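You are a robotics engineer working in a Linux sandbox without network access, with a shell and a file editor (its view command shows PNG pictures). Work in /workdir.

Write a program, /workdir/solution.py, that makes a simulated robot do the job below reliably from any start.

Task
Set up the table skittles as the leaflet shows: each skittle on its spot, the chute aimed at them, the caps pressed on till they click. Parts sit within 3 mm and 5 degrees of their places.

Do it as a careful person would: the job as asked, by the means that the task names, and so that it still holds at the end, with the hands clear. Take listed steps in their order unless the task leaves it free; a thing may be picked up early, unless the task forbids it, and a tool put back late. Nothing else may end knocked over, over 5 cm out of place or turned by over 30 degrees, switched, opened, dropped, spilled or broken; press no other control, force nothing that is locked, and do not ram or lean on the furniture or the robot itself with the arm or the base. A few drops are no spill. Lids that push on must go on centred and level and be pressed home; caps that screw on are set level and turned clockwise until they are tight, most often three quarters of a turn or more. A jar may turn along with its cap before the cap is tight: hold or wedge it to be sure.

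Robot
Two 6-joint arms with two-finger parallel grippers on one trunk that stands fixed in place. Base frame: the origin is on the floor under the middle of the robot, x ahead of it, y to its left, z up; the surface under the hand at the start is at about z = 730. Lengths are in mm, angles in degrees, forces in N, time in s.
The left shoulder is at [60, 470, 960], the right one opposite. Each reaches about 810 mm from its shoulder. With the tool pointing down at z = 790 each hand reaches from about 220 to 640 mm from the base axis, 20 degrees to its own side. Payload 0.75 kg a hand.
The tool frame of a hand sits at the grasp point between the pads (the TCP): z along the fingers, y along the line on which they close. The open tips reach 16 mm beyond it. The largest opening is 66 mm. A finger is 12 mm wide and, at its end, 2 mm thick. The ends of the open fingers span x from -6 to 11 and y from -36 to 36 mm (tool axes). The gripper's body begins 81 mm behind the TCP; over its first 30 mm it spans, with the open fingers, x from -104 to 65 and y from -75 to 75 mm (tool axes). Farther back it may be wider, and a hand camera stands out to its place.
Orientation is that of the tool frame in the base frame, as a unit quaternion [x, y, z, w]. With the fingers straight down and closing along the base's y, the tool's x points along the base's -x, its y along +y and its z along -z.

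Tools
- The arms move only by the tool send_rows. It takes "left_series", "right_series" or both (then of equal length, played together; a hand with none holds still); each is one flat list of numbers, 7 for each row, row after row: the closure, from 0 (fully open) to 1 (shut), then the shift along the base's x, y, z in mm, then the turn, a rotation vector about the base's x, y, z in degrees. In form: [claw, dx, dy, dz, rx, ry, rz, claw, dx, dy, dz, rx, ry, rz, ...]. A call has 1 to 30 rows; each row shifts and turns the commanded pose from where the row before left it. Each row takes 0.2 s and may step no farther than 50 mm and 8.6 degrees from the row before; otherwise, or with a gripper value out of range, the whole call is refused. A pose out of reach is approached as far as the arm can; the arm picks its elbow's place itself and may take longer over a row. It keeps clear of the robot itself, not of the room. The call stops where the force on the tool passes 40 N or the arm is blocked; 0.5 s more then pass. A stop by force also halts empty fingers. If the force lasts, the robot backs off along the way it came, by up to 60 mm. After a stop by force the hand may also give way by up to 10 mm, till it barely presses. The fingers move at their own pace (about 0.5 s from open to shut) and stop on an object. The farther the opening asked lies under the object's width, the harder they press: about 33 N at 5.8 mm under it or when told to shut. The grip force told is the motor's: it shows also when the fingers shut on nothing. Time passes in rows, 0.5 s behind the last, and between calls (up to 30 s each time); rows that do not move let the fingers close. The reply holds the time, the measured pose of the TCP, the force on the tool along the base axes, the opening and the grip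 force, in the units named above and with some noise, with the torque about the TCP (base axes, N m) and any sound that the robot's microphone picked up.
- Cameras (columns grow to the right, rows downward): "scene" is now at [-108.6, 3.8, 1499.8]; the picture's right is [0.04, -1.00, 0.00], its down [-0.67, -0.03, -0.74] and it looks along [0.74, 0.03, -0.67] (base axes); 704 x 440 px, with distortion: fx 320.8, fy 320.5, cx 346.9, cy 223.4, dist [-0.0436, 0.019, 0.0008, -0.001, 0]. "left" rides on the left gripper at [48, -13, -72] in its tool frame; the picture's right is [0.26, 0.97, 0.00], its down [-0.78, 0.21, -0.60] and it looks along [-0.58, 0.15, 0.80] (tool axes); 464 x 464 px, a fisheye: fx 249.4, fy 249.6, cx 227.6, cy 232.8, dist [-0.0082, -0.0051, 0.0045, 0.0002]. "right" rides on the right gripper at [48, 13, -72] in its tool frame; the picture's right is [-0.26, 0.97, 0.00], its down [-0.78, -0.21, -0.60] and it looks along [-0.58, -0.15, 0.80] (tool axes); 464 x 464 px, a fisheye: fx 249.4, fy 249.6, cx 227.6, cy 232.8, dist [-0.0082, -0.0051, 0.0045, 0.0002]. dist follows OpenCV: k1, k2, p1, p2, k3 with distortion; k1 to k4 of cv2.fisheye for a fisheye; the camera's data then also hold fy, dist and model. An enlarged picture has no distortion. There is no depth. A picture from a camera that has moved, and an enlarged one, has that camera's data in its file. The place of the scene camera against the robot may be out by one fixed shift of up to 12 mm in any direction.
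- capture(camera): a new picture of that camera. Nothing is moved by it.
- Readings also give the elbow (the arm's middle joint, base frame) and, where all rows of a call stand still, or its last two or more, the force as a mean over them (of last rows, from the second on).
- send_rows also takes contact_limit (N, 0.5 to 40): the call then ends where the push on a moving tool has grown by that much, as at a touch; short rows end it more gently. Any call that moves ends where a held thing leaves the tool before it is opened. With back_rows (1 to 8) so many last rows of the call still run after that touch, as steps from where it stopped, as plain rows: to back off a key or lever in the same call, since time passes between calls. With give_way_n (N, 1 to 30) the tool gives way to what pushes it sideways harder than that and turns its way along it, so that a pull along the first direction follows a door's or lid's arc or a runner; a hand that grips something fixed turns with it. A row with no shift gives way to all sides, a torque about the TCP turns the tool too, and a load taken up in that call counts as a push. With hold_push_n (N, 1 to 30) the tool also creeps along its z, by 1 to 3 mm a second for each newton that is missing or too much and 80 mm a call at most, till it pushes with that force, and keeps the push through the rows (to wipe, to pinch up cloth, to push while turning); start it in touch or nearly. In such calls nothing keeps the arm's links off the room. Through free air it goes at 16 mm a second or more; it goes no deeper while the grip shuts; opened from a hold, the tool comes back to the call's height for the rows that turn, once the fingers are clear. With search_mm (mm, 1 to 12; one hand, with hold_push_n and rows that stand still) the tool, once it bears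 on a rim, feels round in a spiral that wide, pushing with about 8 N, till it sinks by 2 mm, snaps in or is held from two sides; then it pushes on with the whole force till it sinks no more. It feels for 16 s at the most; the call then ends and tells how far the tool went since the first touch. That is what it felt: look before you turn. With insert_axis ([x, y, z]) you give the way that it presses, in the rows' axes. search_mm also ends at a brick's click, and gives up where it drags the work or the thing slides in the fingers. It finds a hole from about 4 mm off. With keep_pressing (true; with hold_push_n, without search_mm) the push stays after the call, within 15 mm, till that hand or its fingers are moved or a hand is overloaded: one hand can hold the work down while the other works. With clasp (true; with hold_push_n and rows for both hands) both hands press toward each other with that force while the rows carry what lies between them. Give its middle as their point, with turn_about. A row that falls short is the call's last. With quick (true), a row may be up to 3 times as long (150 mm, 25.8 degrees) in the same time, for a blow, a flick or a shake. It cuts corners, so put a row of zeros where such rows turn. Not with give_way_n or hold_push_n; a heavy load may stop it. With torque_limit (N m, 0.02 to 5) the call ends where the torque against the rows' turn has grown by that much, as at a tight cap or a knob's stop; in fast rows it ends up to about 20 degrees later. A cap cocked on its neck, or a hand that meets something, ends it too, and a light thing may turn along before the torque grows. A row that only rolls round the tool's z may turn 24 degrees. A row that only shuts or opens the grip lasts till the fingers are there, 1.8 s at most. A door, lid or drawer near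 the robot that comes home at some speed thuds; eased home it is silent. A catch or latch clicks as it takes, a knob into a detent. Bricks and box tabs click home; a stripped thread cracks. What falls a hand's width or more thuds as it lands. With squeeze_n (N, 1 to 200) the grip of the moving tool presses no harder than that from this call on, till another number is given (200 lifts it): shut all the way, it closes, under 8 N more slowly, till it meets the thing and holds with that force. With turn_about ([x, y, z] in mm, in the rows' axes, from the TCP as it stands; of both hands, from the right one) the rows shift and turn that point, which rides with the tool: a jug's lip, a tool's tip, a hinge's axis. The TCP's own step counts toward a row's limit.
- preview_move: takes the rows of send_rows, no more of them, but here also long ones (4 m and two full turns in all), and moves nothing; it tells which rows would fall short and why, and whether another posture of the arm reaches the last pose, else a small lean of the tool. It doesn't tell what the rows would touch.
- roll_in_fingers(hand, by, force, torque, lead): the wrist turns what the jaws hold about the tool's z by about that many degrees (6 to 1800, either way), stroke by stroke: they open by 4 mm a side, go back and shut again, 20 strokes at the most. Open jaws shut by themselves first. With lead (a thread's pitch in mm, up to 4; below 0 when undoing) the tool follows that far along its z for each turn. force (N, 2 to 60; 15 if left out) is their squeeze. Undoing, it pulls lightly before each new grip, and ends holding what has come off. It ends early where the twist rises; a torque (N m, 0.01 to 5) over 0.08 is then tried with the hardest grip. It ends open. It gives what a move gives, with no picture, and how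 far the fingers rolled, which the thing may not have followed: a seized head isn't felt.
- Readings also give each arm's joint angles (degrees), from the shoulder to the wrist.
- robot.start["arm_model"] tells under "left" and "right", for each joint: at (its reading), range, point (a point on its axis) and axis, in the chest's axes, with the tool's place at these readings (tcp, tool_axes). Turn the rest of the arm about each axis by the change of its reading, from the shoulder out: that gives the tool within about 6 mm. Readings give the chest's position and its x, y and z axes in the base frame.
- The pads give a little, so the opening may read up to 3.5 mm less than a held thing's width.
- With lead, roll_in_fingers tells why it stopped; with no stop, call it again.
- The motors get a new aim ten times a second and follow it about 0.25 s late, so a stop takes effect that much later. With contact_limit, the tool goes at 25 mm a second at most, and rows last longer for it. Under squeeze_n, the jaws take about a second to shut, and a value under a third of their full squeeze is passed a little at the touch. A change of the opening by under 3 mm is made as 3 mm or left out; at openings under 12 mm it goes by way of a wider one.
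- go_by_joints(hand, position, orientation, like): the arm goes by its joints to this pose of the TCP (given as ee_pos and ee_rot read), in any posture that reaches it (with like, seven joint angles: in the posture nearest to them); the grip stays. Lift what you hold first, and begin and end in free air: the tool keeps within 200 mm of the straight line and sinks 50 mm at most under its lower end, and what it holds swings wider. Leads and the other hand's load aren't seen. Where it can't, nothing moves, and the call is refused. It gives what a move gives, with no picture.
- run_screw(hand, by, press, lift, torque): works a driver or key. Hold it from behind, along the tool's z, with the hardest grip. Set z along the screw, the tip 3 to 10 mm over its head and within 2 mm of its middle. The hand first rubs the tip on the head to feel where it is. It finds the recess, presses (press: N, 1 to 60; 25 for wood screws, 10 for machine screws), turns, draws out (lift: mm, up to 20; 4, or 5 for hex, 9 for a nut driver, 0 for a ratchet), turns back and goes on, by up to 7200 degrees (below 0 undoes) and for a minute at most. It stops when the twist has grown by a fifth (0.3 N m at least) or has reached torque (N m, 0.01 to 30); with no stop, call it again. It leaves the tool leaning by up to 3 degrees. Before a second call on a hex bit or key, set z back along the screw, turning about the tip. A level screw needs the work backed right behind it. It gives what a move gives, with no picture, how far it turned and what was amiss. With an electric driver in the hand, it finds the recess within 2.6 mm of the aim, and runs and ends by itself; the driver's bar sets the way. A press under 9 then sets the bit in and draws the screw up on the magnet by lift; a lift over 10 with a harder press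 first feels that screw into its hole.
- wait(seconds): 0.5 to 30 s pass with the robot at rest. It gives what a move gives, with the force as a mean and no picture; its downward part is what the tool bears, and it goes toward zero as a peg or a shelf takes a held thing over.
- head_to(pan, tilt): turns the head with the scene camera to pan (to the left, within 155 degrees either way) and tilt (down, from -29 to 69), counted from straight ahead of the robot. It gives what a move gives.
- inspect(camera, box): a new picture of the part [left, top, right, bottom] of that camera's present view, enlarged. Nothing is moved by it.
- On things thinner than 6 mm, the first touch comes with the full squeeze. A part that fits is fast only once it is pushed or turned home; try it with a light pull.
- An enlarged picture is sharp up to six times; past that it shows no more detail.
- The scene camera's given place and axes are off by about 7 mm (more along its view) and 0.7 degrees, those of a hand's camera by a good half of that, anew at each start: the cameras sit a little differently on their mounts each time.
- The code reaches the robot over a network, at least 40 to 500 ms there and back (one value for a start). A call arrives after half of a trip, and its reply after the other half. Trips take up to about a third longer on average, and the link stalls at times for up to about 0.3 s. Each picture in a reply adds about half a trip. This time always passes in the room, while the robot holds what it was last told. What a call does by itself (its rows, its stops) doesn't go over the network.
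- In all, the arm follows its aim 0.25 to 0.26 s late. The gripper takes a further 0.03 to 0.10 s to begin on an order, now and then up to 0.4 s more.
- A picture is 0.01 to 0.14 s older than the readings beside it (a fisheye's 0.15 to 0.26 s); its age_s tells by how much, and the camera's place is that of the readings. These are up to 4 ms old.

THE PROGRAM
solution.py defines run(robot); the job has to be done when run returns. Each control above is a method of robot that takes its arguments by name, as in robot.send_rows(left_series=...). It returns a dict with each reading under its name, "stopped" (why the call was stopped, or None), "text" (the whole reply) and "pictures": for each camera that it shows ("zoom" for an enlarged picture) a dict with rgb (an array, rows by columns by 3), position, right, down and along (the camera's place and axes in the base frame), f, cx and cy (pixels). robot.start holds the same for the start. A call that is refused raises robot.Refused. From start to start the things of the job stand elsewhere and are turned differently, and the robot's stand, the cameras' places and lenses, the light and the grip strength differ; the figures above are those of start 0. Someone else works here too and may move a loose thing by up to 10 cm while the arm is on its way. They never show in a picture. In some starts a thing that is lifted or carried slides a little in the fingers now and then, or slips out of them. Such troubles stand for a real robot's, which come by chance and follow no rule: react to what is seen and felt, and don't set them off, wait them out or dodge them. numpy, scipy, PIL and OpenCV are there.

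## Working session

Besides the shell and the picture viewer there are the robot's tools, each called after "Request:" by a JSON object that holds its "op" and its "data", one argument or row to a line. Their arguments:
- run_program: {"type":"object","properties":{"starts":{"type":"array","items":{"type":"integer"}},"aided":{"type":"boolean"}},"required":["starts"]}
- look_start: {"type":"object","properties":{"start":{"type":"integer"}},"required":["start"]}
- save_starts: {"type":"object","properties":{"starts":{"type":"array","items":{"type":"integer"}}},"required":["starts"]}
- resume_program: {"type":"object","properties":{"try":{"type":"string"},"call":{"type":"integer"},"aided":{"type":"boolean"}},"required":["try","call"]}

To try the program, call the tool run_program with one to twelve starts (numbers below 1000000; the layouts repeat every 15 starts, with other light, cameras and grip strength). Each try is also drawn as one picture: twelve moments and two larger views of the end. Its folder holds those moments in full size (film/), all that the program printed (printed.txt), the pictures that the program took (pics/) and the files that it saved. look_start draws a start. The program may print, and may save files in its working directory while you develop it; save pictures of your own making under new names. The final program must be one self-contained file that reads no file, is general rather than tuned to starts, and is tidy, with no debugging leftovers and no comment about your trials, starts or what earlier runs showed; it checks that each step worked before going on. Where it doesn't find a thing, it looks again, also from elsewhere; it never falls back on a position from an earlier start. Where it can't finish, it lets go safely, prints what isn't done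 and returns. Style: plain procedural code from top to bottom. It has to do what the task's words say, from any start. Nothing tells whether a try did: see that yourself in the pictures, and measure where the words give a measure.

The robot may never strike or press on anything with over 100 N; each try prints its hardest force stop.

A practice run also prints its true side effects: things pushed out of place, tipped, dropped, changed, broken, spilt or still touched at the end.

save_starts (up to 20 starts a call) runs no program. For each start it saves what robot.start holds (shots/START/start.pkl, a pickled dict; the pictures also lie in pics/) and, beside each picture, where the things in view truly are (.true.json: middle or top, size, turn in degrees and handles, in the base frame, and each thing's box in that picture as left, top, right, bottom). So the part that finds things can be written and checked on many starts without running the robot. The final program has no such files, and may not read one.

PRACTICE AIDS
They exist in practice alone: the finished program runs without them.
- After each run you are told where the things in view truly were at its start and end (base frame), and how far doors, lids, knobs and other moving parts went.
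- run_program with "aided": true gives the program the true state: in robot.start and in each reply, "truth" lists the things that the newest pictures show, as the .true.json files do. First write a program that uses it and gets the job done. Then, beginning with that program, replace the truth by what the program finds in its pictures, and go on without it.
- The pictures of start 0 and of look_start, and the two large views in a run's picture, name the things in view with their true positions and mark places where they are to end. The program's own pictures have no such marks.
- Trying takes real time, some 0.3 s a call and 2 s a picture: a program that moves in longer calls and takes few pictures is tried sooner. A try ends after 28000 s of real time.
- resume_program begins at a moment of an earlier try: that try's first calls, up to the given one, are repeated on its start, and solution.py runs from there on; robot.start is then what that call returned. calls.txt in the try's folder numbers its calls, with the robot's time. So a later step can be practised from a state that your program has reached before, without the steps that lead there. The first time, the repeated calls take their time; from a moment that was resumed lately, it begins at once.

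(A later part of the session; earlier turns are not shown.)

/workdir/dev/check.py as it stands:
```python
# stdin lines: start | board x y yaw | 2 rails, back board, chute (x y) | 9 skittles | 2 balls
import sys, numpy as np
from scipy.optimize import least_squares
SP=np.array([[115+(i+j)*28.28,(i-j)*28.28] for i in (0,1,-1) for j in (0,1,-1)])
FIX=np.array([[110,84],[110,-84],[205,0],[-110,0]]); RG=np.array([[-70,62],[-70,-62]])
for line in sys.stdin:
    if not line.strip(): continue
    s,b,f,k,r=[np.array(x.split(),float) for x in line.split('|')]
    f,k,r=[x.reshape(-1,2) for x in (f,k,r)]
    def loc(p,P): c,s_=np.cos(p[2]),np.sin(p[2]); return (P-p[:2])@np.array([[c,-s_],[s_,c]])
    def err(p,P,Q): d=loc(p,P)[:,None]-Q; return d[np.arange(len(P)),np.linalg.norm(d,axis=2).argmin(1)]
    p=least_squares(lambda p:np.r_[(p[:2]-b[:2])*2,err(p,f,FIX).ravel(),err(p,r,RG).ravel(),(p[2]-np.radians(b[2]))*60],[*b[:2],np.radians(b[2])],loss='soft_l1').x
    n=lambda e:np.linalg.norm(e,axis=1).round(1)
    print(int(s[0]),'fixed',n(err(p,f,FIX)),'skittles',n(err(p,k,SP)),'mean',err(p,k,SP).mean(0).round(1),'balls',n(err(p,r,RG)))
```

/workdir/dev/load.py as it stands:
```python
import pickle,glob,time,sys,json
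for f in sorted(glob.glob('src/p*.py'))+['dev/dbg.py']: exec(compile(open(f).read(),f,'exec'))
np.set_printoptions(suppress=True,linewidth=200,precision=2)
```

Request:
{"op": "run_program", "data": {
  "starts": [134,135,136,137,138,139,140,141,142,143,144,145]
}}

```text
start 134: the program ran to its end; ended at 3462 s after 1209 calls; force stops 0; side effects: none; picture: runs/027_start134/film.png
truly, at the start (base frame, mm): skittle board middle [525.0, -70.0, 759.0], turned -90.0 degrees; side rail middle [660.0, 55.0, 745.0], turned -90.0 degrees; side rail middle [657.0, -199.0, 745.0], turned -92.0 degrees; green back board middle [740.0, -443.0, 755.0], turned 124.0 degrees; red chute middle [698.0, 300.0, 762.0], turned -2.0 degrees; pale skittle middle [522.0, 179.0, 766.0], turned -97.0 degrees; pale skittle middle [489.0, 285.0, 766.0], turned -106.0 degrees; pale skittle middle [442.0, 342.0, 766.0], turned 40.0 degrees; pale skittle middle [529.0, 233.0, 766.0], turned -90.0 degrees; red skittle middle [643.0, 219.0, 766.0], turned 84.0 degrees; pale skittle middle [577.0, 234.0, 766.0], turned 147.0 degrees; pale skittle middle [401.0, 33.0, 766.0], turned -132.0 degrees; pale skittle middle [322.0, 225.0, 766.0], turned -175.0 degrees; pale skittle middle [535.0, 295.0, 766.0], turned 2.0 degrees; cream ball middle [356.0, -225.0, 744.0], turned -113.0 degrees; cream ball middle [485.0, -362.0, 744.0], turned 9.0 degrees
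truly, at the end (base frame, mm): skittle board middle [525.0, -70.0, 759.0], turned -90.0 degrees; side rail middle [609.0, -180.0, 763.0], turned -90.0 degrees; side rail middle [441.0, -181.0, 763.0], turned -90.0 degrees; green back board middle [525.0, -275.0, 773.0], turned -180.0 degrees; red chute middle [524.0, 41.0, 780.0], turned -91.0 degrees; pale skittle middle [553.0, -156.0, 784.0], turned 8.0 degrees; pale skittle middle [468.0, -185.0, 784.0], turned 73.0 degrees; pale skittle middle [495.0, -213.0, 784.0], turned -139.0 degrees; pale skittle middle [525.0, -129.0, 784.0], turned 45.0 degrees; red skittle middle [526.0, -184.0, 784.0], turned 68.0 degrees; pale skittle middle [552.0, -214.0, 784.0], turned -48.0 degrees; pale skittle middle [581.0, -185.0, 784.0], turned -163.0 degrees; pale skittle middle [495.0, -157.0, 784.0], turned 20.0 degrees; pale skittle middle [525.0, -241.0, 784.0], turned 47.0 degrees; cream ball middle [587.0, 0.0, 764.0], turned -31.0 degrees; cream ball middle [463.0, 0.0, 764.0], turned 39.0 degrees
the pale skittle is not where it was seen
the pale skittle is not where it was seen
the pale skittle is not where it was seen
the red skittle does not sit in its place
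the pale skittle is not where it was seen
the pale skittle is not where it was seen
the pale skittle is not where it was seen
no pale skittle is within reach
no pale skittle is within reach
the skittles are set up

start 135: the program ran to its end; ended at 2096 s after 940 calls; force stops 0; side effects: none; picture: runs/027_start135/film.png
truly, at the start (base frame, mm): skittle board middle [525.0, -70.0, 759.0], turned -90.0 degrees; side rail middle [656.0, 55.0, 745.0], turned -92.0 degrees; side rail middle [663.0, -181.0, 745.0], turned -92.0 degrees; green back board middle [778.0, -389.0, 755.0], turned 44.0 degrees; red chute middle [733.0, 377.0, 762.0], turned 153.0 degrees; pale skittle middle [514.0, 222.0, 766.0], turned 55.0 degrees; pale skittle middle [459.0, 215.0, 766.0], turned 146.0 degrees; pale skittle middle [463.0, 317.0, 766.0], turned 124.0 degrees; pale skittle middle [585.0, 218.0, 766.0], turned -116.0 degrees; red skittle middle [638.0, 224.0, 766.0], turned -178.0 degrees; pale skittle middle [509.0, 290.0, 766.0], turned -72.0 degrees; pale skittle middle [362.0, 203.0, 766.0], turned 10.0 degrees; pale skittle middle [393.0, 139.0, 766.0], turned -105.0 degrees; pale skittle middle [287.0, 284.0, 766.0], turned -173.0 degrees; cream ball middle [518.0, -337.0, 744.0], turned -151.0 degrees; cream ball middle [366.0, -224.0, 744.0], turned -175.0 degrees
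truly, at the end (base frame, mm): skittle board middle [525.0, -70.0, 759.0], turned -90.0 degrees; side rail middle [609.0, -181.0, 763.0], turned 90.0 degrees; side rail middle [441.0, -181.0, 763.0], turned -90.0 degrees; green back board middle [524.0, -276.0, 773.0], turned 0.0 degrees; red chute middle [524.0, 41.0, 780.0], turned -90.0 degrees; pale skittle middle [553.0, -215.0, 784.0], turned -79.0 degrees; pale skittle middle [524.0, -128.0, 784.0], turned -62.0 degrees; pale skittle middle [495.0, -213.0, 784.0], turned -55.0 degrees; pale skittle middle [554.0, -157.0, 784.0], turned -72.0 degrees; red skittle middle [524.0, -185.0, 784.0], turned -133.0 degrees; pale skittle middle [524.0, -242.0, 784.0], turned -26.0 degrees; pale skittle middle [498.0, -155.0, 784.0], turned -49.0 degrees; pale skittle middle [580.0, -186.0, 784.0], turned -88.0 degrees; pale skittle middle [467.0, -184.0, 784.0], turned 7.0 degrees; cream ball middle [463.0, 0.0, 764.0], turned -147.0 degrees; cream ball middle [587.0, 0.0, 764.0], turned -117.0 degrees
the pale skittle does not sit in its place
the skittles are set up

start 136: the program ran to its end; ended at 2078 s after 898 calls; force stops 0; side effects: none; picture: runs/027_start136/film.png
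truly, at the start (base frame, mm): skittle board middle [521.0, -71.0, 759.0], turned -91.0 degrees; side rail middle [656.0, 72.0, 745.0], turned -84.0 degrees; side rail middle [659.0, -217.0, 745.0], turned 83.0 degrees; green back board middle [668.0, -497.0, 755.0], turned -93.0 degrees; red chute middle [656.0, 291.0, 762.0], turned -82.0 degrees; pale skittle middle [397.0, 201.0, 766.0], turned 0.0 degrees; pale skittle middle [442.0, 197.0, 766.0], turned -118.0 degrees; pale skittle middle [504.0, 181.0, 766.0], turned -83.0 degrees; pale skittle middle [605.0, 187.0, 766.0], turned -126.0 degrees; red skittle middle [522.0, 243.0, 766.0], turned -104.0 degrees; pale skittle middle [491.0, 325.0, 766.0], turned 83.0 degrees; pale skittle middle [342.0, 95.0, 766.0], turned -107.0 degrees; pale skittle middle [548.0, 304.0, 766.0], turned -109.0 degrees; pale skittle middle [468.0, 253.0, 766.0], turned -17.0 degrees; cream ball middle [469.0, -443.0, 744.0], turned -122.0 degrees; cream ball middle [545.0, -519.0, 744.0], turned 85.0 degrees
truly, at the end (base frame, mm): skittle board middle [521.0, -71.0, 759.0], turned -91.0 degrees; side rail middle [603.0, -182.0, 763.0], turned 89.0 degrees; side rail middle [435.0, -179.0, 763.0], turned 89.0 degrees; green back board middle [517.0, -275.0, 773.0], turned -1.0 degrees; red chute middle [523.0, 40.0, 780.0], turned -91.0 degrees; pale skittle middle [491.0, -157.0, 784.0], turned 179.0 degrees; pale skittle middle [546.0, -215.0, 784.0], turned 106.0 degrees; pale skittle middle [519.0, -128.0, 784.0], turned 51.0 degrees; pale skittle middle [575.0, -187.0, 784.0], turned 8.0 degrees; red skittle middle [518.0, -186.0, 784.0], turned 76.0 degrees; pale skittle middle [461.0, -185.0, 784.0], turned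 -98.0 degrees; pale skittle middle [549.0, -158.0, 784.0], turned 162.0 degrees; pale skittle middle [490.0, -213.0, 784.0], turned 69.0 degrees; pale skittle middle [517.0, -243.0, 784.0], turned -153.0 degrees; cream ball middle [585.0, -2.0, 764.0], turned 40.0 degrees; cream ball middle [461.0, 1.0, 764.0], turned -81.0 degrees
the cap does not click
the pale skittle does not sit in its place
the skittles are set up

start 137: the program ran to its end; ended at 1678 s after 723 calls; force stops 0; side effects: none; picture: runs/027_start137/film.png
truly, at the start (base frame, mm): skittle board middle [430.0, -71.0, 759.0], turned 78.0 degrees; side rail middle [628.0, -46.0, 745.0], turned -72.0 degrees; side rail middle [771.0, -410.0, 745.0], turned -105.0 degrees; green back board middle [650.0, -314.0, 755.0], turned 83.0 degrees; red chute middle [679.0, 330.0, 762.0], turned -58.0 degrees; pale skittle middle [488.0, 191.0, 766.0], turned 98.0 degrees; pale skittle middle [545.0, 304.0, 766.0], turned -14.0 degrees; pale skittle middle [462.0, 422.0, 766.0], turned 17.0 degrees; pale skittle middle [659.0, 174.0, 766.0], turned -60.0 degrees; red skittle middle [593.0, 231.0, 766.0], turned -10.0 degrees; pale skittle middle [539.0, 254.0, 766.0], turned -164.0 degrees; pale skittle middle [403.0, 230.0, 766.0], turned -103.0 degrees; pale skittle middle [318.0, 253.0, 766.0], turned 33.0 degrees; pale skittle middle [456.0, 244.0, 766.0], turned -131.0 degrees; cream ball middle [542.0, -542.0, 744.0], turned 120.0 degrees; cream ball middle [490.0, -520.0, 744.0], turned 113.0 degrees
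truly, at the end (base frame, mm): skittle board middle [430.0, -71.0, 759.0], turned 78.0 degrees; side rail middle [369.0, 53.0, 763.0], turned -102.0 degrees; side rail middle [535.0, 19.0, 763.0], turned -102.0 degrees; green back board middle [472.0, 129.0, 773.0], turned -12.0 degrees; red chute middle [407.0, -180.0, 780.0], turned 78.0 degrees; pale skittle middle [509.0, 30.0, 784.0], turned -154.0 degrees; pale skittle middle [430.0, 75.0, 784.0], turned 154.0 degrees; pale skittle middle [396.0, 52.0, 784.0], turned -39.0 degrees; pale skittle middle [465.0, 95.0, 784.0], turned -87.0 degrees; red skittle middle [453.0, 41.0, 784.0], turned 68.0 degrees; pale skittle middle [487.0, 64.0, 784.0], turned -116.0 degrees; pale skittle middle [475.0, 8.0, 784.0], turned 66.0 degrees; pale skittle middle [418.0, 18.0, 784.0], turned -158.0 degrees; pale skittle middle [442.0, -14.0, 784.0], turned 37.0 degrees; cream ball middle [355.0, -127.0, 764.0], turned -162.0 degrees; cream ball middle [476.0, -152.0, 764.0], turned -171.0 degrees
the skittles are set up

start 138: the program ran to its end; ended at 2108 s after 928 calls; force stops 0; side effects: none; picture: runs/027_start138/film.png
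truly, at the start (base frame, mm): skittle board middle [531.0, -76.0, 759.0], turned -90.0 degrees; side rail middle [739.0, 317.0, 745.0], turned -67.0 degrees; side rail middle [677.0, -202.0, 745.0], turned -91.0 degrees; green back board middle [713.0, -519.0, 755.0], turned -34.0 degrees; red chute middle [621.0, 342.0, 762.0], turned -96.0 degrees; pale skittle middle [622.0, 214.0, 766.0], turned -59.0 degrees; pale skittle middle [463.0, 182.0, 766.0], turned -97.0 degrees; pale skittle middle [507.0, 345.0, 766.0], turned -66.0 degrees; pale skittle middle [508.0, 244.0, 766.0], turned -116.0 degrees; red skittle middle [515.0, 291.0, 766.0], turned -102.0 degrees; pale skittle middle [537.0, 191.0, 766.0], turned -83.0 degrees; pale skittle middle [300.0, 19.0, 766.0], turned 89.0 degrees; pale skittle middle [323.0, 168.0, 766.0], turned 72.0 degrees; pale skittle middle [387.0, 192.0, 766.0], turned -62.0 degrees; cream ball middle [393.0, -215.0, 744.0], turned 101.0 degrees; cream ball middle [771.0, -396.0, 744.0], turned 130.0 degrees
truly, at the end (base frame, mm): skittle board middle [531.0, -76.0, 759.0], turned -90.0 degrees; side rail middle [615.0, -187.0, 763.0], turned 90.0 degrees; side rail middle [448.0, -186.0, 763.0], turned -90.0 degrees; green back board middle [532.0, -281.0, 773.0], turned 0.0 degrees; red chute middle [530.0, 35.0, 780.0], turned -90.0 degrees; pale skittle middle [559.0, -220.0, 784.0], turned 63.0 degrees; pale skittle middle [531.0, -135.0, 784.0], turned 38.0 degrees; pale skittle middle [474.0, -191.0, 784.0], turned 114.0 degrees; pale skittle middle [503.0, -219.0, 784.0], turned 64.0 degrees; red skittle middle [531.0, -191.0, 784.0], turned 18.0 degrees; pale skittle middle [560.0, -163.0, 784.0], turned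 37.0 degrees; pale skittle middle [587.0, -190.0, 784.0], turned -105.0 degrees; pale skittle middle [532.0, -247.0, 784.0], turned -123.0 degrees; pale skittle middle [504.0, -163.0, 784.0], turned -136.0 degrees; cream ball middle [593.0, -6.0, 764.0], turned 63.0 degrees; cream ball middle [469.0, -6.0, 764.0], turned 129.0 degrees
the pale skittle does not sit in its place
the red skittle does not sit in its place
the pale skittle does not sit in its place
the skittles are set up

start 139: the program ran to its end; ended at 2541 s after 1023 calls; force stops 0; side effects: none; picture: runs/027_start139/film.png
truly, at the start (base frame, mm): skittle board middle [519.0, -70.0, 759.0], turned -90.0 degrees; side rail middle [648.0, 66.0, 745.0], turned -93.0 degrees; side rail middle [650.0, -231.0, 745.0], turned -95.0 degrees; green back board middle [485.0, -526.0, 755.0], turned -30.0 degrees; red chute middle [732.0, 378.0, 762.0], turned -132.0 degrees; pale skittle middle [501.0, 195.0, 766.0], turned -82.0 degrees; pale skittle middle [578.0, 285.0, 766.0], turned -88.0 degrees; pale skittle middle [390.0, 302.0, 766.0], turned 163.0 degrees; pale skittle middle [594.0, 202.0, 766.0], turned -85.0 degrees; red skittle middle [676.0, 256.0, 766.0], turned 44.0 degrees; pale skittle middle [591.0, 397.0, 766.0], turned 177.0 degrees; pale skittle middle [372.0, 136.0, 766.0], turned 178.0 degrees; pale skittle middle [378.0, 193.0, 766.0], turned 160.0 degrees; pale skittle middle [330.0, 261.0, 766.0], turned 126.0 degrees; cream ball middle [294.0, -181.0, 744.0], turned 113.0 degrees; cream ball middle [663.0, -438.0, 744.0], turned -84.0 degrees
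truly, at the end (base frame, mm): skittle board middle [519.0, -70.0, 759.0], turned -90.0 degrees; side rail middle [603.0, -179.0, 763.0], turned -90.0 degrees; side rail middle [435.0, -181.0, 763.0], turned 90.0 degrees; green back board middle [520.0, -276.0, 773.0], turned -179.0 degrees; red chute middle [518.0, 40.0, 780.0], turned -89.0 degrees; pale skittle middle [547.0, -156.0, 784.0], turned 69.0 degrees; pale skittle middle [521.0, -243.0, 784.0], turned -86.0 degrees; pale skittle middle [491.0, -214.0, 784.0], turned -15.0 degrees; pale skittle middle [518.0, -127.0, 784.0], turned -85.0 degrees; red skittle middle [519.0, -185.0, 784.0], turned 45.0 degrees; pale skittle middle [462.0, -185.0, 784.0], turned 118.0 degrees; pale skittle middle [575.0, -185.0, 784.0], turned 178.0 degrees; pale skittle middle [547.0, -213.0, 784.0], turned 87.0 degrees; pale skittle middle [490.0, -156.0, 784.0], turned -53.0 degrees; cream ball middle [580.0, 0.0, 764.0], turned -86.0 degrees; cream ball middle [456.0, -1.0, 764.0], turned -83.0 degrees
the pale skittle is not where it was seen
the pale skittle does not sit in its place
the skittles are set up

start 140: the program ran to its end; ended at 1744 s after 775 calls; force stops 0; side effects: none; picture: runs/027_start140/film.png
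truly, at the start (base frame, mm): skittle board middle [393.0, -99.0, 759.0], turned 90.0 degrees; side rail middle [542.0, 37.0, 745.0], turned -100.0 degrees; side rail middle [640.0, -76.0, 745.0], turned 88.0 degrees; green back board middle [702.0, -473.0, 755.0], turned -49.0 degrees; red chute middle [634.0, 299.0, 762.0], turned -86.0 degrees; pale skittle middle [638.0, 169.0, 766.0], turned -95.0 degrees; pale skittle middle [428.0, 245.0, 766.0], turned -114.0 degrees; pale skittle middle [480.0, 419.0, 766.0], turned -115.0 degrees; pale skittle middle [625.0, 98.0, 766.0], turned -123.0 degrees; red skittle middle [527.0, 259.0, 766.0], turned 17.0 degrees; pale skittle middle [495.0, 352.0, 766.0], turned 179.0 degrees; pale skittle middle [368.0, 163.0, 766.0], turned -2.0 degrees; pale skittle middle [298.0, 272.0, 766.0], turned 22.0 degrees; pale skittle middle [493.0, 212.0, 766.0], turned 89.0 degrees; cream ball middle [483.0, -401.0, 744.0], turned 163.0 degrees; cream ball middle [691.0, -340.0, 744.0], turned -4.0 degrees
truly, at the end (base frame, mm): skittle board middle [393.0, -99.0, 759.0], turned 90.0 degrees; side rail middle [308.0, 11.0, 763.0], turned -90.0 degrees; side rail middle [475.0, 12.0, 763.0], turned 91.0 degrees; green back board middle [390.0, 107.0, 773.0], turned 0.0 degrees; red chute middle [394.0, -210.0, 780.0], turned 90.0 degrees; pale skittle middle [393.0, -41.0, 784.0], turned -94.0 degrees; pale skittle middle [363.0, -11.0, 784.0], turned -69.0 degrees; pale skittle middle [390.0, 74.0, 784.0], turned 111.0 degrees; pale skittle middle [422.0, -11.0, 784.0], turned -109.0 degrees; red skittle middle [390.0, 17.0, 784.0], turned 168.0 degrees; pale skittle middle [364.0, 44.0, 784.0], turned -94.0 degrees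; pale skittle middle [448.0, 18.0, 784.0], turned 59.0 degrees; pale skittle middle [334.0, 16.0, 784.0], turned 172.0 degrees; pale skittle middle [420.0, 45.0, 784.0], turned 179.0 degrees; cream ball middle [455.0, -168.0, 764.0], turned -146.0 degrees; cream ball middle [331.0, -169.0, 764.0], turned -90.0 degrees
the rail is not where it was seen
the rail is not where it was seen
the pale skittle does not sit in its place
the skittles are set up

start 141: the program ran to its end; ended at 2343 s after 1021 calls; force stops 0; side effects: none; picture: runs/027_start141/film.png
truly, at the start (base frame, mm): skittle board middle [419.0, -85.0, 759.0], turned -71.0 degrees; side rail middle [649.0, 60.0, 745.0], turned -94.0 degrees; side rail middle [650.0, -192.0, 745.0], turned -80.0 degrees; green back board middle [386.0, -461.0, 755.0], turned -122.0 degrees; red chute middle [721.0, 281.0, 762.0], turned -17.0 degrees; pale skittle middle [400.0, 189.0, 766.0], turned -118.0 degrees; pale skittle middle [508.0, 215.0, 766.0], turned -72.0 degrees; pale skittle middle [550.0, 342.0, 766.0], turned -63.0 degrees; pale skittle middle [500.0, 261.0, 766.0], turned 91.0 degrees; red skittle middle [593.0, 213.0, 766.0], turned -75.0 degrees; pale skittle middle [590.0, 288.0, 766.0], turned 179.0 degrees; pale skittle middle [442.0, 252.0, 766.0], turned -86.0 degrees; pale skittle middle [380.0, 261.0, 766.0], turned -21.0 degrees; pale skittle middle [306.0, 394.0, 766.0], turned -156.0 degrees; cream ball middle [467.0, -526.0, 744.0], turned 152.0 degrees; cream ball middle [746.0, -408.0, 744.0], turned -167.0 degrees
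truly, at the end (base frame, mm): skittle board middle [419.0, -85.0, 759.0], turned -71.0 degrees; side rail middle [533.0, -162.0, 763.0], turned -71.0 degrees; side rail middle [374.0, -216.0, 763.0], turned -71.0 degrees; green back board middle [483.0, -279.0, 773.0], turned -161.0 degrees; red chute middle [384.0, 20.0, 780.0], turned -71.0 degrees; pale skittle middle [509.0, -177.0, 784.0], turned 6.0 degrees; pale skittle middle [474.0, -158.0, 784.0], turned 7.0 degrees; pale skittle middle [437.0, -231.0, 784.0], turned 136.0 degrees; pale skittle middle [472.0, -248.0, 784.0], turned -11.0 degrees; red skittle middle [454.0, -194.0, 784.0], turned -176.0 degrees; pale skittle middle [418.0, -176.0, 784.0], turned 137.0 degrees; pale skittle middle [492.0, -211.0, 784.0], turned -3.0 degrees; pale skittle middle [438.0, -141.0, 784.0], turned 71.0 degrees; pale skittle middle [401.0, -213.0, 784.0], turned 60.0 degrees; cream ball middle [338.0, -38.0, 764.0], turned -174.0 degrees; cream ball middle [455.0, 1.0, 764.0], turned 90.0 degrees
the pale skittle does not sit in its place
the pale skittle does not sit in its place
the right arm cannot reach there
the skittles are set up

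start 142: the program ran to its end; ended at 2138 s after 930 calls; force stops 0; side effects: none; picture: runs/027_start142/film.png
truly, at the start (base frame, mm): skittle board middle [489.0, -78.0, 759.0], turned -87.0 degrees; side rail middle [631.0, 38.0, 745.0], turned -88.0 degrees; side rail middle [663.0, -206.0, 745.0], turned -93.0 degrees; green back board middle [687.0, -423.0, 755.0], turned 89.0 degrees; red chute middle [680.0, 277.0, 762.0], turned -145.0 degrees; pale skittle middle [503.0, 242.0, 766.0], turned 88.0 degrees; pale skittle middle [502.0, 312.0, 766.0], turned 158.0 degrees; pale skittle middle [440.0, 387.0, 766.0], turned 63.0 degrees; pale skittle middle [572.0, 197.0, 766.0], turned 166.0 degrees; red skittle middle [647.0, 185.0, 766.0], turned -98.0 degrees; pale skittle middle [566.0, 349.0, 766.0], turned -147.0 degrees; pale skittle middle [322.0, 89.0, 766.0], turned -119.0 degrees; pale skittle middle [298.0, 204.0, 766.0], turned -152.0 degrees; pale skittle middle [447.0, 204.0, 766.0], turned -3.0 degrees; cream ball middle [625.0, -365.0, 744.0], turned -81.0 degrees; cream ball middle [383.0, -392.0, 744.0], turned 3.0 degrees
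truly, at the end (base frame, mm): skittle board middle [489.0, -78.0, 759.0], turned -87.0 degrees; side rail middle [579.0, -183.0, 763.0], turned -87.0 degrees; side rail middle [412.0, -193.0, 763.0], turned -87.0 degrees; green back board middle [502.0, -283.0, 773.0], turned -177.0 degrees; red chute middle [482.0, 33.0, 780.0], turned -86.0 degrees; pale skittle middle [527.0, -219.0, 784.0], turned -28.0 degrees; pale skittle middle [499.0, -250.0, 784.0], turned 27.0 degrees; pale skittle middle [439.0, -196.0, 784.0], turned -113.0 degrees; pale skittle middle [523.0, -163.0, 784.0], turned 35.0 degrees; red skittle middle [497.0, -193.0, 784.0], turned -63.0 degrees; pale skittle middle [469.0, -222.0, 784.0], turned 36.0 degrees; pale skittle middle [552.0, -190.0, 784.0], turned -114.0 degrees; pale skittle middle [467.0, -167.0, 784.0], turned 107.0 degrees; pale skittle middle [493.0, -136.0, 784.0], turned -44.0 degrees; cream ball middle [547.0, -4.0, 764.0], turned -47.0 degrees; cream ball middle [423.0, -12.0, 764.0], turned -173.0 degrees
the red skittle does not sit in its place
the skittles are set up

start 143: the program ran to its end; ended at 2538 s after 1019 calls; force stops 0; side effects: none; picture: runs/027_start143/film.png
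truly, at the start (base frame, mm): skittle board middle [472.0, -101.0, 759.0], turned -89.0 degrees; side rail middle [654.0, 80.0, 745.0], turned -79.0 degrees; side rail middle [652.0, -148.0, 745.0], turned -90.0 degrees; green back board middle [715.0, -359.0, 755.0], turned -151.0 degrees; red chute middle [658.0, 365.0, 762.0], turned -140.0 degrees; pale skittle middle [393.0, 170.0, 766.0], turned -119.0 degrees; pale skittle middle [453.0, 269.0, 766.0], turned -32.0 degrees; pale skittle middle [357.0, 342.0, 766.0], turned -98.0 degrees; pale skittle middle [596.0, 234.0, 766.0], turned -88.0 degrees; red skittle middle [507.0, 247.0, 766.0], turned 146.0 degrees; pale skittle middle [477.0, 345.0, 766.0], turned 90.0 degrees; pale skittle middle [435.0, 177.0, 766.0], turned -178.0 degrees; pale skittle middle [380.0, 226.0, 766.0], turned 36.0 degrees; pale skittle middle [371.0, 390.0, 766.0], turned -50.0 degrees; cream ball middle [659.0, -485.0, 744.0], turned 136.0 degrees; cream ball middle [437.0, -433.0, 744.0], turned 171.0 degrees
truly, at the end (base frame, mm): skittle board middle [472.0, -100.0, 759.0], turned -89.0 degrees; side rail middle [557.0, -210.0, 763.0], turned 91.0 degrees; side rail middle [389.0, -212.0, 763.0], turned -89.0 degrees; green back board middle [474.0, -306.0, 773.0], turned 1.0 degrees; red chute middle [470.0, 11.0, 780.0], turned -89.0 degrees; pale skittle middle [502.0, -188.0, 784.0], turned 106.0 degrees; pale skittle middle [445.0, -188.0, 784.0], turned 149.0 degrees; pale skittle middle [445.0, -244.0, 784.0], turned 39.0 degrees; pale skittle middle [502.0, -244.0, 784.0], turned -145.0 degrees; red skittle middle [473.0, -215.0, 784.0], turned -32.0 degrees; pale skittle middle [473.0, -273.0, 784.0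], turned 136.0 degrees; pale skittle middle [529.0, -215.0, 784.0], turned 94.0 degrees; pale skittle middle [473.0, -160.0, 784.0], turned -8.0 degrees; pale skittle middle [416.0, -216.0, 784.0], turned 131.0 degrees; cream ball middle [409.0, -31.0, 764.0], turned 152.0 degrees; cream ball middle [533.0, -30.0, 764.0], turned -41.0 degrees
the cap does not find its pins
the cap is not where it was seen
the skittles are set up

start 144: the program ran to its end; ended at 2371 s after 951 calls; force stops 0; side effects: none; picture: runs/027_start144/film.png
truly, at the start (base frame, mm): skittle board middle [523.0, -71.0, 759.0], turned -88.0 degrees; side rail middle [661.0, 55.0, 745.0], turned -90.0 degrees; side rail middle [666.0, -227.0, 745.0], turned -86.0 degrees; green back board middle [279.0, -387.0, 755.0], turned -96.0 degrees; red chute middle [749.0, 365.0, 762.0], turned -36.0 degrees; pale skittle middle [436.0, 213.0, 766.0], turned -83.0 degrees; pale skittle middle [499.0, 213.0, 766.0], turned -179.0 degrees; pale skittle middle [516.0, 303.0, 766.0], turned -140.0 degrees; pale skittle middle [564.0, 221.0, 766.0], turned 9.0 degrees; red skittle middle [637.0, 213.0, 766.0], turned 23.0 degrees; pale skittle middle [606.0, 325.0, 766.0], turned -25.0 degrees; pale skittle middle [298.0, 94.0, 766.0], turned -90.0 degrees; pale skittle middle [321.0, 267.0, 766.0], turned -93.0 degrees; pale skittle middle [306.0, 186.0, 766.0], turned -74.0 degrees; cream ball middle [658.0, -373.0, 744.0], turned -89.0 degrees; cream ball middle [692.0, -428.0, 744.0], turned -120.0 degrees
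truly, at the end (base frame, mm): skittle board middle [523.0, -71.0, 759.0], turned -88.0 degrees; side rail middle [611.0, -178.0, 763.0], turned 92.0 degrees; side rail middle [444.0, -184.0, 763.0], turned -88.0 degrees; green back board middle [531.0, -276.0, 773.0], turned -178.0 degrees; red chute middle [518.0, 40.0, 780.0], turned -88.0 degrees; pale skittle middle [556.0, -213.0, 784.0], turned 145.0 degrees; pale skittle middle [554.0, -157.0, 784.0], turned -27.0 degrees; pale skittle middle [529.0, -243.0, 784.0], turned 87.0 degrees; pale skittle middle [525.0, -129.0, 784.0], turned 72.0 degrees; red skittle middle [527.0, -187.0, 784.0], turned 68.0 degrees; pale skittle middle [471.0, -188.0, 784.0], turned 67.0 degrees; pale skittle middle [585.0, -184.0, 784.0], turned 152.0 degrees; pale skittle middle [500.0, -216.0, 784.0], turned 88.0 degrees; pale skittle middle [500.0, -159.0, 784.0], turned -177.0 degrees; cream ball middle [583.0, 1.0, 764.0], turned -178.0 degrees; cream ball middle [459.0, -4.0, 764.0], turned -133.0 degrees
the red skittle does not sit in its place
the skittles are set up

start 145: the program ran to its end; ended at 1883 s after 799 calls; force stops 0; side effects: none; picture: runs/027_start145/film.png
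truly, at the start (base frame, mm): skittle board middle [410.0, -90.0, 759.0], turned -102.0 degrees; side rail middle [599.0, 63.0, 745.0], turned -98.0 degrees; side rail middle [658.0, -187.0, 745.0], turned -85.0 degrees; green back board middle [735.0, -424.0, 755.0], turned 37.0 degrees; red chute middle [749.0, 352.0, 762.0], turned -84.0 degrees; pale skittle middle [515.0, 187.0, 766.0], turned -104.0 degrees; pale skittle middle [610.0, 322.0, 766.0], turned -165.0 degrees; pale skittle middle [515.0, 361.0, 766.0], turned 117.0 degrees; pale skittle middle [662.0, 163.0, 766.0], turned -41.0 degrees; red skittle middle [488.0, 233.0, 766.0], turned -36.0 degrees; pale skittle middle [656.0, 370.0, 766.0], turned -18.0 degrees; pale skittle middle [366.0, 202.0, 766.0], turned 24.0 degrees; pale skittle middle [408.0, 282.0, 766.0], turned 100.0 degrees; pale skittle middle [561.0, 403.0, 766.0], turned -91.0 degrees; cream ball middle [518.0, -446.0, 744.0], turned 77.0 degrees; cream ball middle [304.0, -459.0, 744.0], turned 150.0 degrees
truly, at the end (base frame, mm): skittle board middle [409.0, -90.0, 759.0], turned -102.0 degrees; side rail middle [468.0, -216.0, 763.0], turned 77.0 degrees; side rail middle [304.0, -181.0, 763.0], turned 78.0 degrees; green back board middle [367.0, -290.0, 773.0], turned 168.0 degrees; red chute middle [433.0, 18.0, 780.0], turned -102.0 degrees; pale skittle middle [419.0, -181.0, 784.0], turned -176.0 degrees; pale skittle middle [351.0, -224.0, 784.0], turned 2.0 degrees; pale skittle middle [330.0, -191.0, 784.0], turned 31.0 degrees; pale skittle middle [363.0, -169.0, 784.0], turned -38.0 degrees; red skittle middle [384.0, -202.0, 784.0], turned -134.0 degrees; pale skittle middle [398.0, -147.0, 784.0],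 turned 45.0 degrees; pale skittle middle [442.0, -214.0, 784.0], turned 42.0 degrees; pale skittle middle [406.0, -236.0, 784.0], turned -2.0 degrees; pale skittle middle [373.0, -258.0, 784.0], turned -57.0 degrees; cream ball middle [485.0, -35.0, 764.0], turned 53.0 degrees; cream ball middle [364.0, -9.0, 764.0], turned 138.0 degrees
the left arm was stopped: stopped in row 14 (left hand): the held thing left the tool; the commanded pose is now the measured one
the skittles are set up
```

```bash
cd /workdir && cat > dev/truth027.txt <<'E'
134|525 -70 -90|609 -180 441 -181 525 -275 524 41|553 -156 468 -185 495 -213 525 -129 526 -184 552 -214 581 -185 495 -157 525 -241|587 0 463 0
135|525 -70 -90|609 -181 441 -181 524 -276 524 41|553 -215 524 -128 495 -213 554 -157 524 -185 524 -242 498 -155 580 -186 467 -184|463 0 587 0
136|521 -71 -91|603 -182 435 -179 517 -275 523 40|491 -157 546 -215 519 -128 575 -187 518 -186 461 -185 549 -158 490 -213 517 -243|585 -2 461 1
137|430 -71 78|369 53 535 19 472 129 407 -180|509 30 430 75 396 52 465 95 453 41 487 64 475 8 418 18 442 -14|355 -127 476 -152
138|531 -76 -90|615 -187 448 -186 532 -281 530 35|559 -220 531 -135 474 -191 503 -219 531 -191 560 -163 587 -190 532 -247 504 -163|593 -6 469 -6
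139|519 -70 -90|603 -179 435 -181 520 -276 518 40|547 -156 521 -243 491 -214 518 -127 519 -185 462 -185 575 -185 547 -213 490 -156|580 0 456 -1
140|393 -99 90|308 11 475 12 390 107 394 -210|393 -41 363 -11 390 74 422 -11 390 17 364 44 448 18 334 16 420 45|455 -168 331 -169
141|419 -85 -71|533 -162 374 -216 483 -279 384 20|509 -177 474 -158 437 -231 472 -248 454 -194 418 -176 492 -211 438 -141 401 -213|338 -38 455 1
142|489 -78 -87|579 -183 412 -193 502 -283 482 33|527 -219 499 -250 439 -196 523 -163 497 -193 469 -222 552 -190 467 -167 493 -136|547 -4 423 -12
143|472 -100 -89|557 -210 389 -212 474 -306 470 11|502 -188 445 -188 445 -244 502 -244 473 -215 473 -273 529 -215 473 -160 416 -216|409 -31 533 -30
144|523 -71 -88|611 -178 444 -184 531 -276 518 40|556 -213 554 -157 529 -243 525 -129 527 -187 471 -188 585 -184 500 -216 500 -159|583 1 459 -4
145|409 -90 -102|468 -216 304 -181 367 -290 433 18|419 -181 351 -224 330 -191 363 -169 384 -202 398 -147 442 -214 406 -236 373 -258|485 -35 364 -9
E
python dev/check.py < dev/truth027.txt; for d in runs/027_*; do echo -n "$(grep -c "heard: snap" $d/log.txt) "; done; echo; grep -n "PRINT\|LOOKAR" runs/027_start{134,136,139,140,141,143,145}/log.txt | cut -c6-170; grep -h "heard:" runs/027_*/log.txt | grep -v snap | cut -c1-200
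```

```text
134 fixed [0.1 0.9 0.2 1.2] skittles [0.7 0.5 1.9 0.6 1.4 1.6 0.6 1.8 0.6] mean [-0.1 -0.6] balls [0.2 0.3]
135 fixed [0.8 0.9 1.1 1.5] skittles [1.5 1.  1.5 0.9 0.8 0.8 2.4 1.5 1.7] mean [-0.2 -0.4] balls [0.2 0.3]
136 fixed [0.3 0.1 0.5 0.7] skittles [0.3 0.8 1.4 0.5 0.9 1.4 1.3 0.3 1.1] mean [ 0.2 -0.4] balls [0.5 0.6]
137 fixed [1.3 0.5 0.4 1.1] skittles [0.4 1.5 2.2 1.6 0.5 0.9 0.3 2.4 0.2] mean [-0.4  0.5] balls [0.2 0.6]
138 fixed [1.3 0.7 0.3 1.2] skittles [1.1 0.6 0.9 0.4 0.4 0.6 1.3 0.7 1. ] mean [ 0.  -0.2] balls [0.3 0.2]
139 fixed [0.8 0.5 0.8 0.2] skittles [0.9 1.7 0.5 1.9 0.5 1.  1.  0.9 1.5] mean [-0.3 -0.5] balls [0.3 0.5]
140 fixed [0.8 0.6 1.  1.3] skittles [1.1 1.4 1.6 2.1 1.7 1.1 1.2 1.  0.5] mean [ 0.6 -0. ] balls [0.4 0.5]
141 fixed [0.6 0.3 0.7 0.5] skittles [1.  1.  1.4 1.1 1.2 1.4 1.3 1.1 1.3] mean [ 0.4 -0.3] balls [0.2 0.5]
142 fixed [0.7 0.1 0.6 1.2] skittles [1.  0.9 0.6 0.5 1.  0.9 0.9 1.2 0.5] mean [0.1 0.1] balls [0.5 0.2]
143 fixed [0.6 0.7 0.7 1.5] skittles [1.6 0.8 0.2 0.8 0.4 1.3 0.7 1.3 0.6] mean [ 0.6 -0. ] balls [0.1 0.4]
144 fixed [0.4 0.6 0.1 1.5] skittles [0.9 0.8 0.9 0.6 1.2 0.1 1.  0.8 1.8] mean [ 0.3 -0.1] balls [0.7 0.7]
145 fixed [0.7 0.9 0.9 0.8] skittles [0.2 0.7 0.3 0.5 1.4 0.9 1.6 1.  0.4] mean [-0.1 -0.2] balls [0.4 0.6]
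4 4 4 4 4 4 4 4 4 4 4 4 
027_start134/log.txt:847: 406  1019 PRINT the pale skittle is not where it was seen
027_start134/log.txt:1004: 536  1349 PRINT the pale skittle is not where it was seen
027_start134/log.txt:1009: 544  1374 PRINT the pale skittle is not where it was seen
027_start134/log.txt:1011: 549  1386 LOOKAROUND
027_start134/log.txt:1172: 678  1731 PRINT the red skittle does not sit in its place
027_start134/log.txt:1243: 736  1871 PRINT the pale skittle is not where it was seen
027_start134/log.txt:1344: 807  2042 PRINT the pale skittle is not where it was seen
027_start134/log.txt:1346: 812  2054 LOOKAROUND
027_start134/log.txt:1563:1009  2697 PRINT the pale skittle is not where it was seen
027_start134/log.txt:1565:1014  2710 LOOKAROUND
027_start134/log.txt:1584:1066  2967 PRINT no pale skittle is within reach
027_start134/log.txt:1586:1068  2967 LOOKAROUND
027_start134/log.txt:1605:1120  3223 PRINT no pale skittle is within reach
027_start134/log.txt:1607:1122  3223 LOOKAROUND
027_start134/log.txt:1707:1209  3461 PRINT the skittles are set up
027_start136/log.txt:510: 282   708 PRINT the cap does not click
027_start136/log.txt:893: 460  1060 PRINT the pale skittle does not sit in its place
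027_start136/log.txt:1428: 898  2077 PRINT the skittles are set up
027_start139/log.txt:900: 432  1086 PRINT the pale skittle is not where it was seen
027_start139/log.txt:1127: 614  1546 PRINT the pale skittle does not sit in its place
027_start139/log.txt:1653:1023  2540 PRINT the skittles are set up
027_start140/log.txt:170: 113   353 PRINT the rail is not where it was seen
027_start140/log.txt:191: 121   380 PRINT the rail is not where it was seen
027_start140/log.txt:1106: 551  1270 PRINT the pale skittle does not sit in its place
027_start140/log.txt:1397: 775  1744 PRINT the skittles are set up
027_start141/log.txt:1006: 526  1216 PRINT the pale skittle does not sit in its place
027_start141/log.txt:1498: 884  2028 PRINT the pale skittle does not sit in its place
027_start141/log.txt:1577: 944  2169 PRINT the right arm cannot reach there
027_start141/log.txt:1673:1021  2342 PRINT the skittles are set up
027_start143/log.txt:621: 302   799 PRINT the cap does not find its pins
027_start143/log.txt:840: 395  1005 PRINT the cap is not where it was seen
027_start143/log.txt:1790:1019  2537 PRINT the skittles are set up
027_start145/log.txt:675: 315   755 PRINT the left arm was stopped: stopped in row 14 (left hand): the held thing left the tool; the commanded pose is now the measur
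027_start145/log.txt:1339: 799  1882 PRINT the skittles are set up
```

```bash
cd /workdir && export OMP_NUM_THREADS=1 OPENBLAS_NUM_THREADS=1 && awk '$1>=395' runs/027_start134/log.txt | grep -E "PICK|PRINT|LOOKAR|SURVEY" | sed -E 's/ hold \[[^]]*\]//; s/ +/ /g; s/\.( |\])/\1/g; s/pale skittle/ps/g; s/SURVEY \[[^]]*\] [-0-9.]*/S/' | cut -c1-110 | head -90; grep -B3 "not where" runs/027_start134/log.txt runs/027_start139/log.txt | grep fit | cut -c12-130
```

```text
 403 1005 S missing [] fallen [] filled 8
 403 1005 PICK ps right [394.8 41.6 766 ] tilt 17 tip 0 q [ 62 54 55 -17 59 -126] -> [ 574.4 -177 748 ] True
 406 1019 PRINT the ps is not where it was seen
 411 1038 S missing [] fallen [] filled 8
 411 1038 PICK ps right [394.9 41.5 766 ] tilt 8 tip -0 q [ 59 59 45 -7 69 -149] -> [ 574.4 -177 748 ] True
 437 1103 S missing [] fallen [] filled 9
 437 1103 PICK ps left [516.3 188.4 766 ] tilt 8 tip 0 q [-29 52 58 -8 73 -74] -> [265 0 730] False
 456 1157 PICK ps right [264.2 -0.1 766 ] tilt 8 tip 0 q [64 45 72 5 66 62] -> [ 546.2 -148.6 748 ] True
 489 1232 S missing [] fallen [] filled 9
 489 1232 PICK ps right [ 541.2 -145.2 784 ] tilt 17 tip 0 q [ 40 51 58 -21 65 -102] -> [ 546.2 -148.7 748 ] T
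 514 1288 S missing [] fallen [] filled 10
 514 1288 PICK ps left [523.7 242.2 766 ] tilt 8 tip 0 q [-25 52 58 -3 78 -28] -> [265 0 730] False
 533 1339 PICK ps right [264.2 -0 766 ] tilt 8 tip 0 q [64 45 72 5 66 62] -> [ 518 -120.3 748 ] True
 536 1349 PRINT the ps is not where it was seen
 541 1361 S missing [] fallen [] filled 10
 541 1361 PICK ps right [264.4 1.4 766 ] tilt 0 tip -0 q [ 67 42 77 -3 60 -111] -> [ 518 -120.3 748 ] True
 544 1374 PRINT the ps is not where it was seen
 549 1386 S missing ['ps'] fallen [] filled 10
 549 1386 LOOKAROUND
 555 1422 PICK ps right [265.2 1.7 766 ] tilt 17 tip -0 q [62 52 59 9 80 45] -> [ 518 -120.3 748 ] True
 580 1482 S missing [] fallen [] filled 11
 580 1482 PICK ps left [571.9 242.9 766 ] tilt 8 tip 0 q [-21 54 53 -9 72 -97] -> [265 0 730] False
 599 1537 PICK ps right [264.7 0.1 766 ] tilt 8 tip 0 q [64 45 72 5 66 62] -> [ 546 -205.3 748 ] True
 627 1601 S missing [] fallen [] filled 12
 627 1601 PICK red skittle left [638.3 228.2 766 ] tilt 17 tip 0 q [-26 58 47 8 59 148] -> [265 0 730] False
 648 1666 PICK red skittle right [264.4 0.6 766 ] tilt 8 tip 0 q [64 45 72 5 66 62] -> [ 517.8 -176.9 748 ] Tr
 678 1731 PRINT the red skittle does not sit in its place
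 683 1744 S missing [] fallen [] filled 12
 683 1744 PICK red skittle right [ 513.9 -176.9 784 ] tilt 17 tip 0 q [ 37 37 84 -17 45 -133] -> [ 517.7 -176.
 716 1815 S missing [] fallen [] filled 13
 716 1815 PICK ps left [316.1 235.2 766 ] tilt 8 tip 0 q [-40 23 112 -6 51 -39] -> [265 0 730] False
 733 1861 PICK ps right [264.9 -0 766 ] tilt 8 tip 0 q [64 45 72 5 66 62] -> [ 489.5 -148.5 748 ] True
 736 1871 PRINT the ps is not where it was seen
 741 1883 S missing [] fallen [] filled 13
 741 1883 PICK ps right [265.6 -0 766.2] tilt 8 tip 0 q [63 43 75 6 63 75] -> [ 489.5 -148.5 748 ] True
 786 1983 S missing [] fallen [] filled 14
 786 1983 PICK ps left [484.3 294.7 766 ] tilt 8 tip 0 q [-22 40 80 -3 67 -24] -> [265 0 730] False
 804 2032 PICK ps right [264.7 0.6 766 ] tilt 8 tip 0 q [64 45 72 5 66 62] -> [ 517.5 -233.5 748 ] True
 807 2042 PRINT the ps is not where it was seen
 812 2054 S missing ['ps'] fallen [] filled 14
 812 2054 LOOKAROUND
 864 2312 PICK ps left [530.7 304.3 766 ] tilt 0 tip 0 q [-20 42 76 0 62 -23] -> [340 0 730] False
 882 2361 PICK ps right [340.2 -1 766 ] tilt 8 tip 0 q [57 53 56 4 75 56] -> [ 517.5 -233.5 748 ] True
 916 2435 S missing ['ps'] fallen [] filled 15
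 916 2435 PICK ps left [437.9 351.8 766 ] tilt 8 tip 0 q [-17 31 99 -2 58 -19] -> [340 0 730] False
 935 2499 PICK ps right [338.1 1.1 766 ] tilt 8 tip 0 q [58 55 52 2 78 42] -> [ 489.3 -205.1 748 ] True
 978 2597 S missing ['ps'] fallen [] filled 15
 978 2597 PICK ps right [ 483.8 -205.8 784 ] tilt 0 tip 0 q [ 33 38 80 -3 61 -146] -> [ 489.3 -205.1 748 ] Tru
1006 2671 S missing [] fallen ['ps'] filled 16
1006 2671 PICK ps right [ 553.2 -373.4 739.5] tilt 16 tip 15 q [ 12 39 95 -16 31 111] -> [ 387.9 -268.9 742.4]
1009 2697 PRINT the ps is not where it was seen
1014 2710 S missing ['ps'] fallen [] filled 16
1014 2710 LOOKAROUND
1066 2967 PRINT no ps is within reach
1068 2967 S missing ['ps'] fallen [] filled 16
1068 2967 LOOKAROUND
1120 3223 PRINT no ps is within reach
1122 3223 S missing ['ps'] fallen [] filled 16
1122 3223 LOOKAROUND
1128 3259 PICK ps right [265 -0.2 766 ] tilt 17 tip -0 q [61 49 66 12 74 57] -> [ 461.1 -176.7 748 ] True
1154 3324 S missing [] fallen [] filled 17
1154 3324 PICK ball right [ 349.1 -216.9 743.8] tilt 8 tip 2 q [ 44 33 106 -9 47 -38] -> [580.4 8.8 750.4] Tru
1182 3393 S missing [] fallen [] filled 18
1182 3393 PICK ball right [ 477.8 -353.6 743.8] tilt 8 tip 2 q [ 18 33 107 -11 33 -151] -> [456.4 9.3 750.4] T
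1209 3461 S missing [] fallen [] filled 19
1209 3461 PRINT the skittles are set up
art134/log.txt- 406  1019    fit pale skittle share 0.65 sight 1.00 n 30 [ 4.5 -1.3  0.1] [-0.1  0.  -0. ]
art134/log.txt- 536  1349    fit pale skittle share 0.53 sight 1.00 n 26 [-3.4  2.1 -0.1] [ 0.1 -0.   0. ]
art134/log.txt- 544  1374    fit pale skittle share 0.66 sight 1.00 n 49 [-0.   0.2  0.3] [ 0.  -0.1 -0. ]
art134/log.txt- 736  1871    fit pale skittle share 0.50 sight 1.00 n 24 [-3.9  1.  -0.1] [ 0.1 -0.1  0. ]
art134/log.txt- 807  2042    fit pale skittle share 0.50 sight 1.00 n 24 [-4.2  0.6 -0.1] [ 0.1 -0.1  0. ]
art134/log.txt-1009  2697    fit pale skittle share 0.44 sight 1.00 n 36 [ 3.6 -0.  -0. ] [ 0.  -0.  -0.4]
art139/log.txt- 432  1086    fit pale skittle share 0.62 sight 1.00 n 30 [ 1.  -1.4 -0. ] [0.  0.1 0. ]
```

```bash
cd /workdir && export OMP_NUM_THREADS=1 OPENBLAS_NUM_THREADS=1 && python dev/see.py 027_start134 2.6 130,130,310,300 406 536 544 736 807 1009; cp v/see.jpg v/a.jpg; python dev/see.py 027_start139 2.6 130,130,310,300 432; cp v/see.jpg v/b.jpg; python dev/see.py 026_start129 2.6 130,130,310,300 692 704;  python - <<'E'
import cv2,numpy as np
a,b,c=[cv2.imread('v/%s.jpg'%n) for n in ('a','b','see')]
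w=a.shape[1]; r=np.hstack([b,c]); r=np.pad(r,((0,0),(0,w-r.shape[1]),(0,0))); cv2.imwrite('v/see.jpg',np.vstack([a,r]))
E
```

```text
(no output)
```

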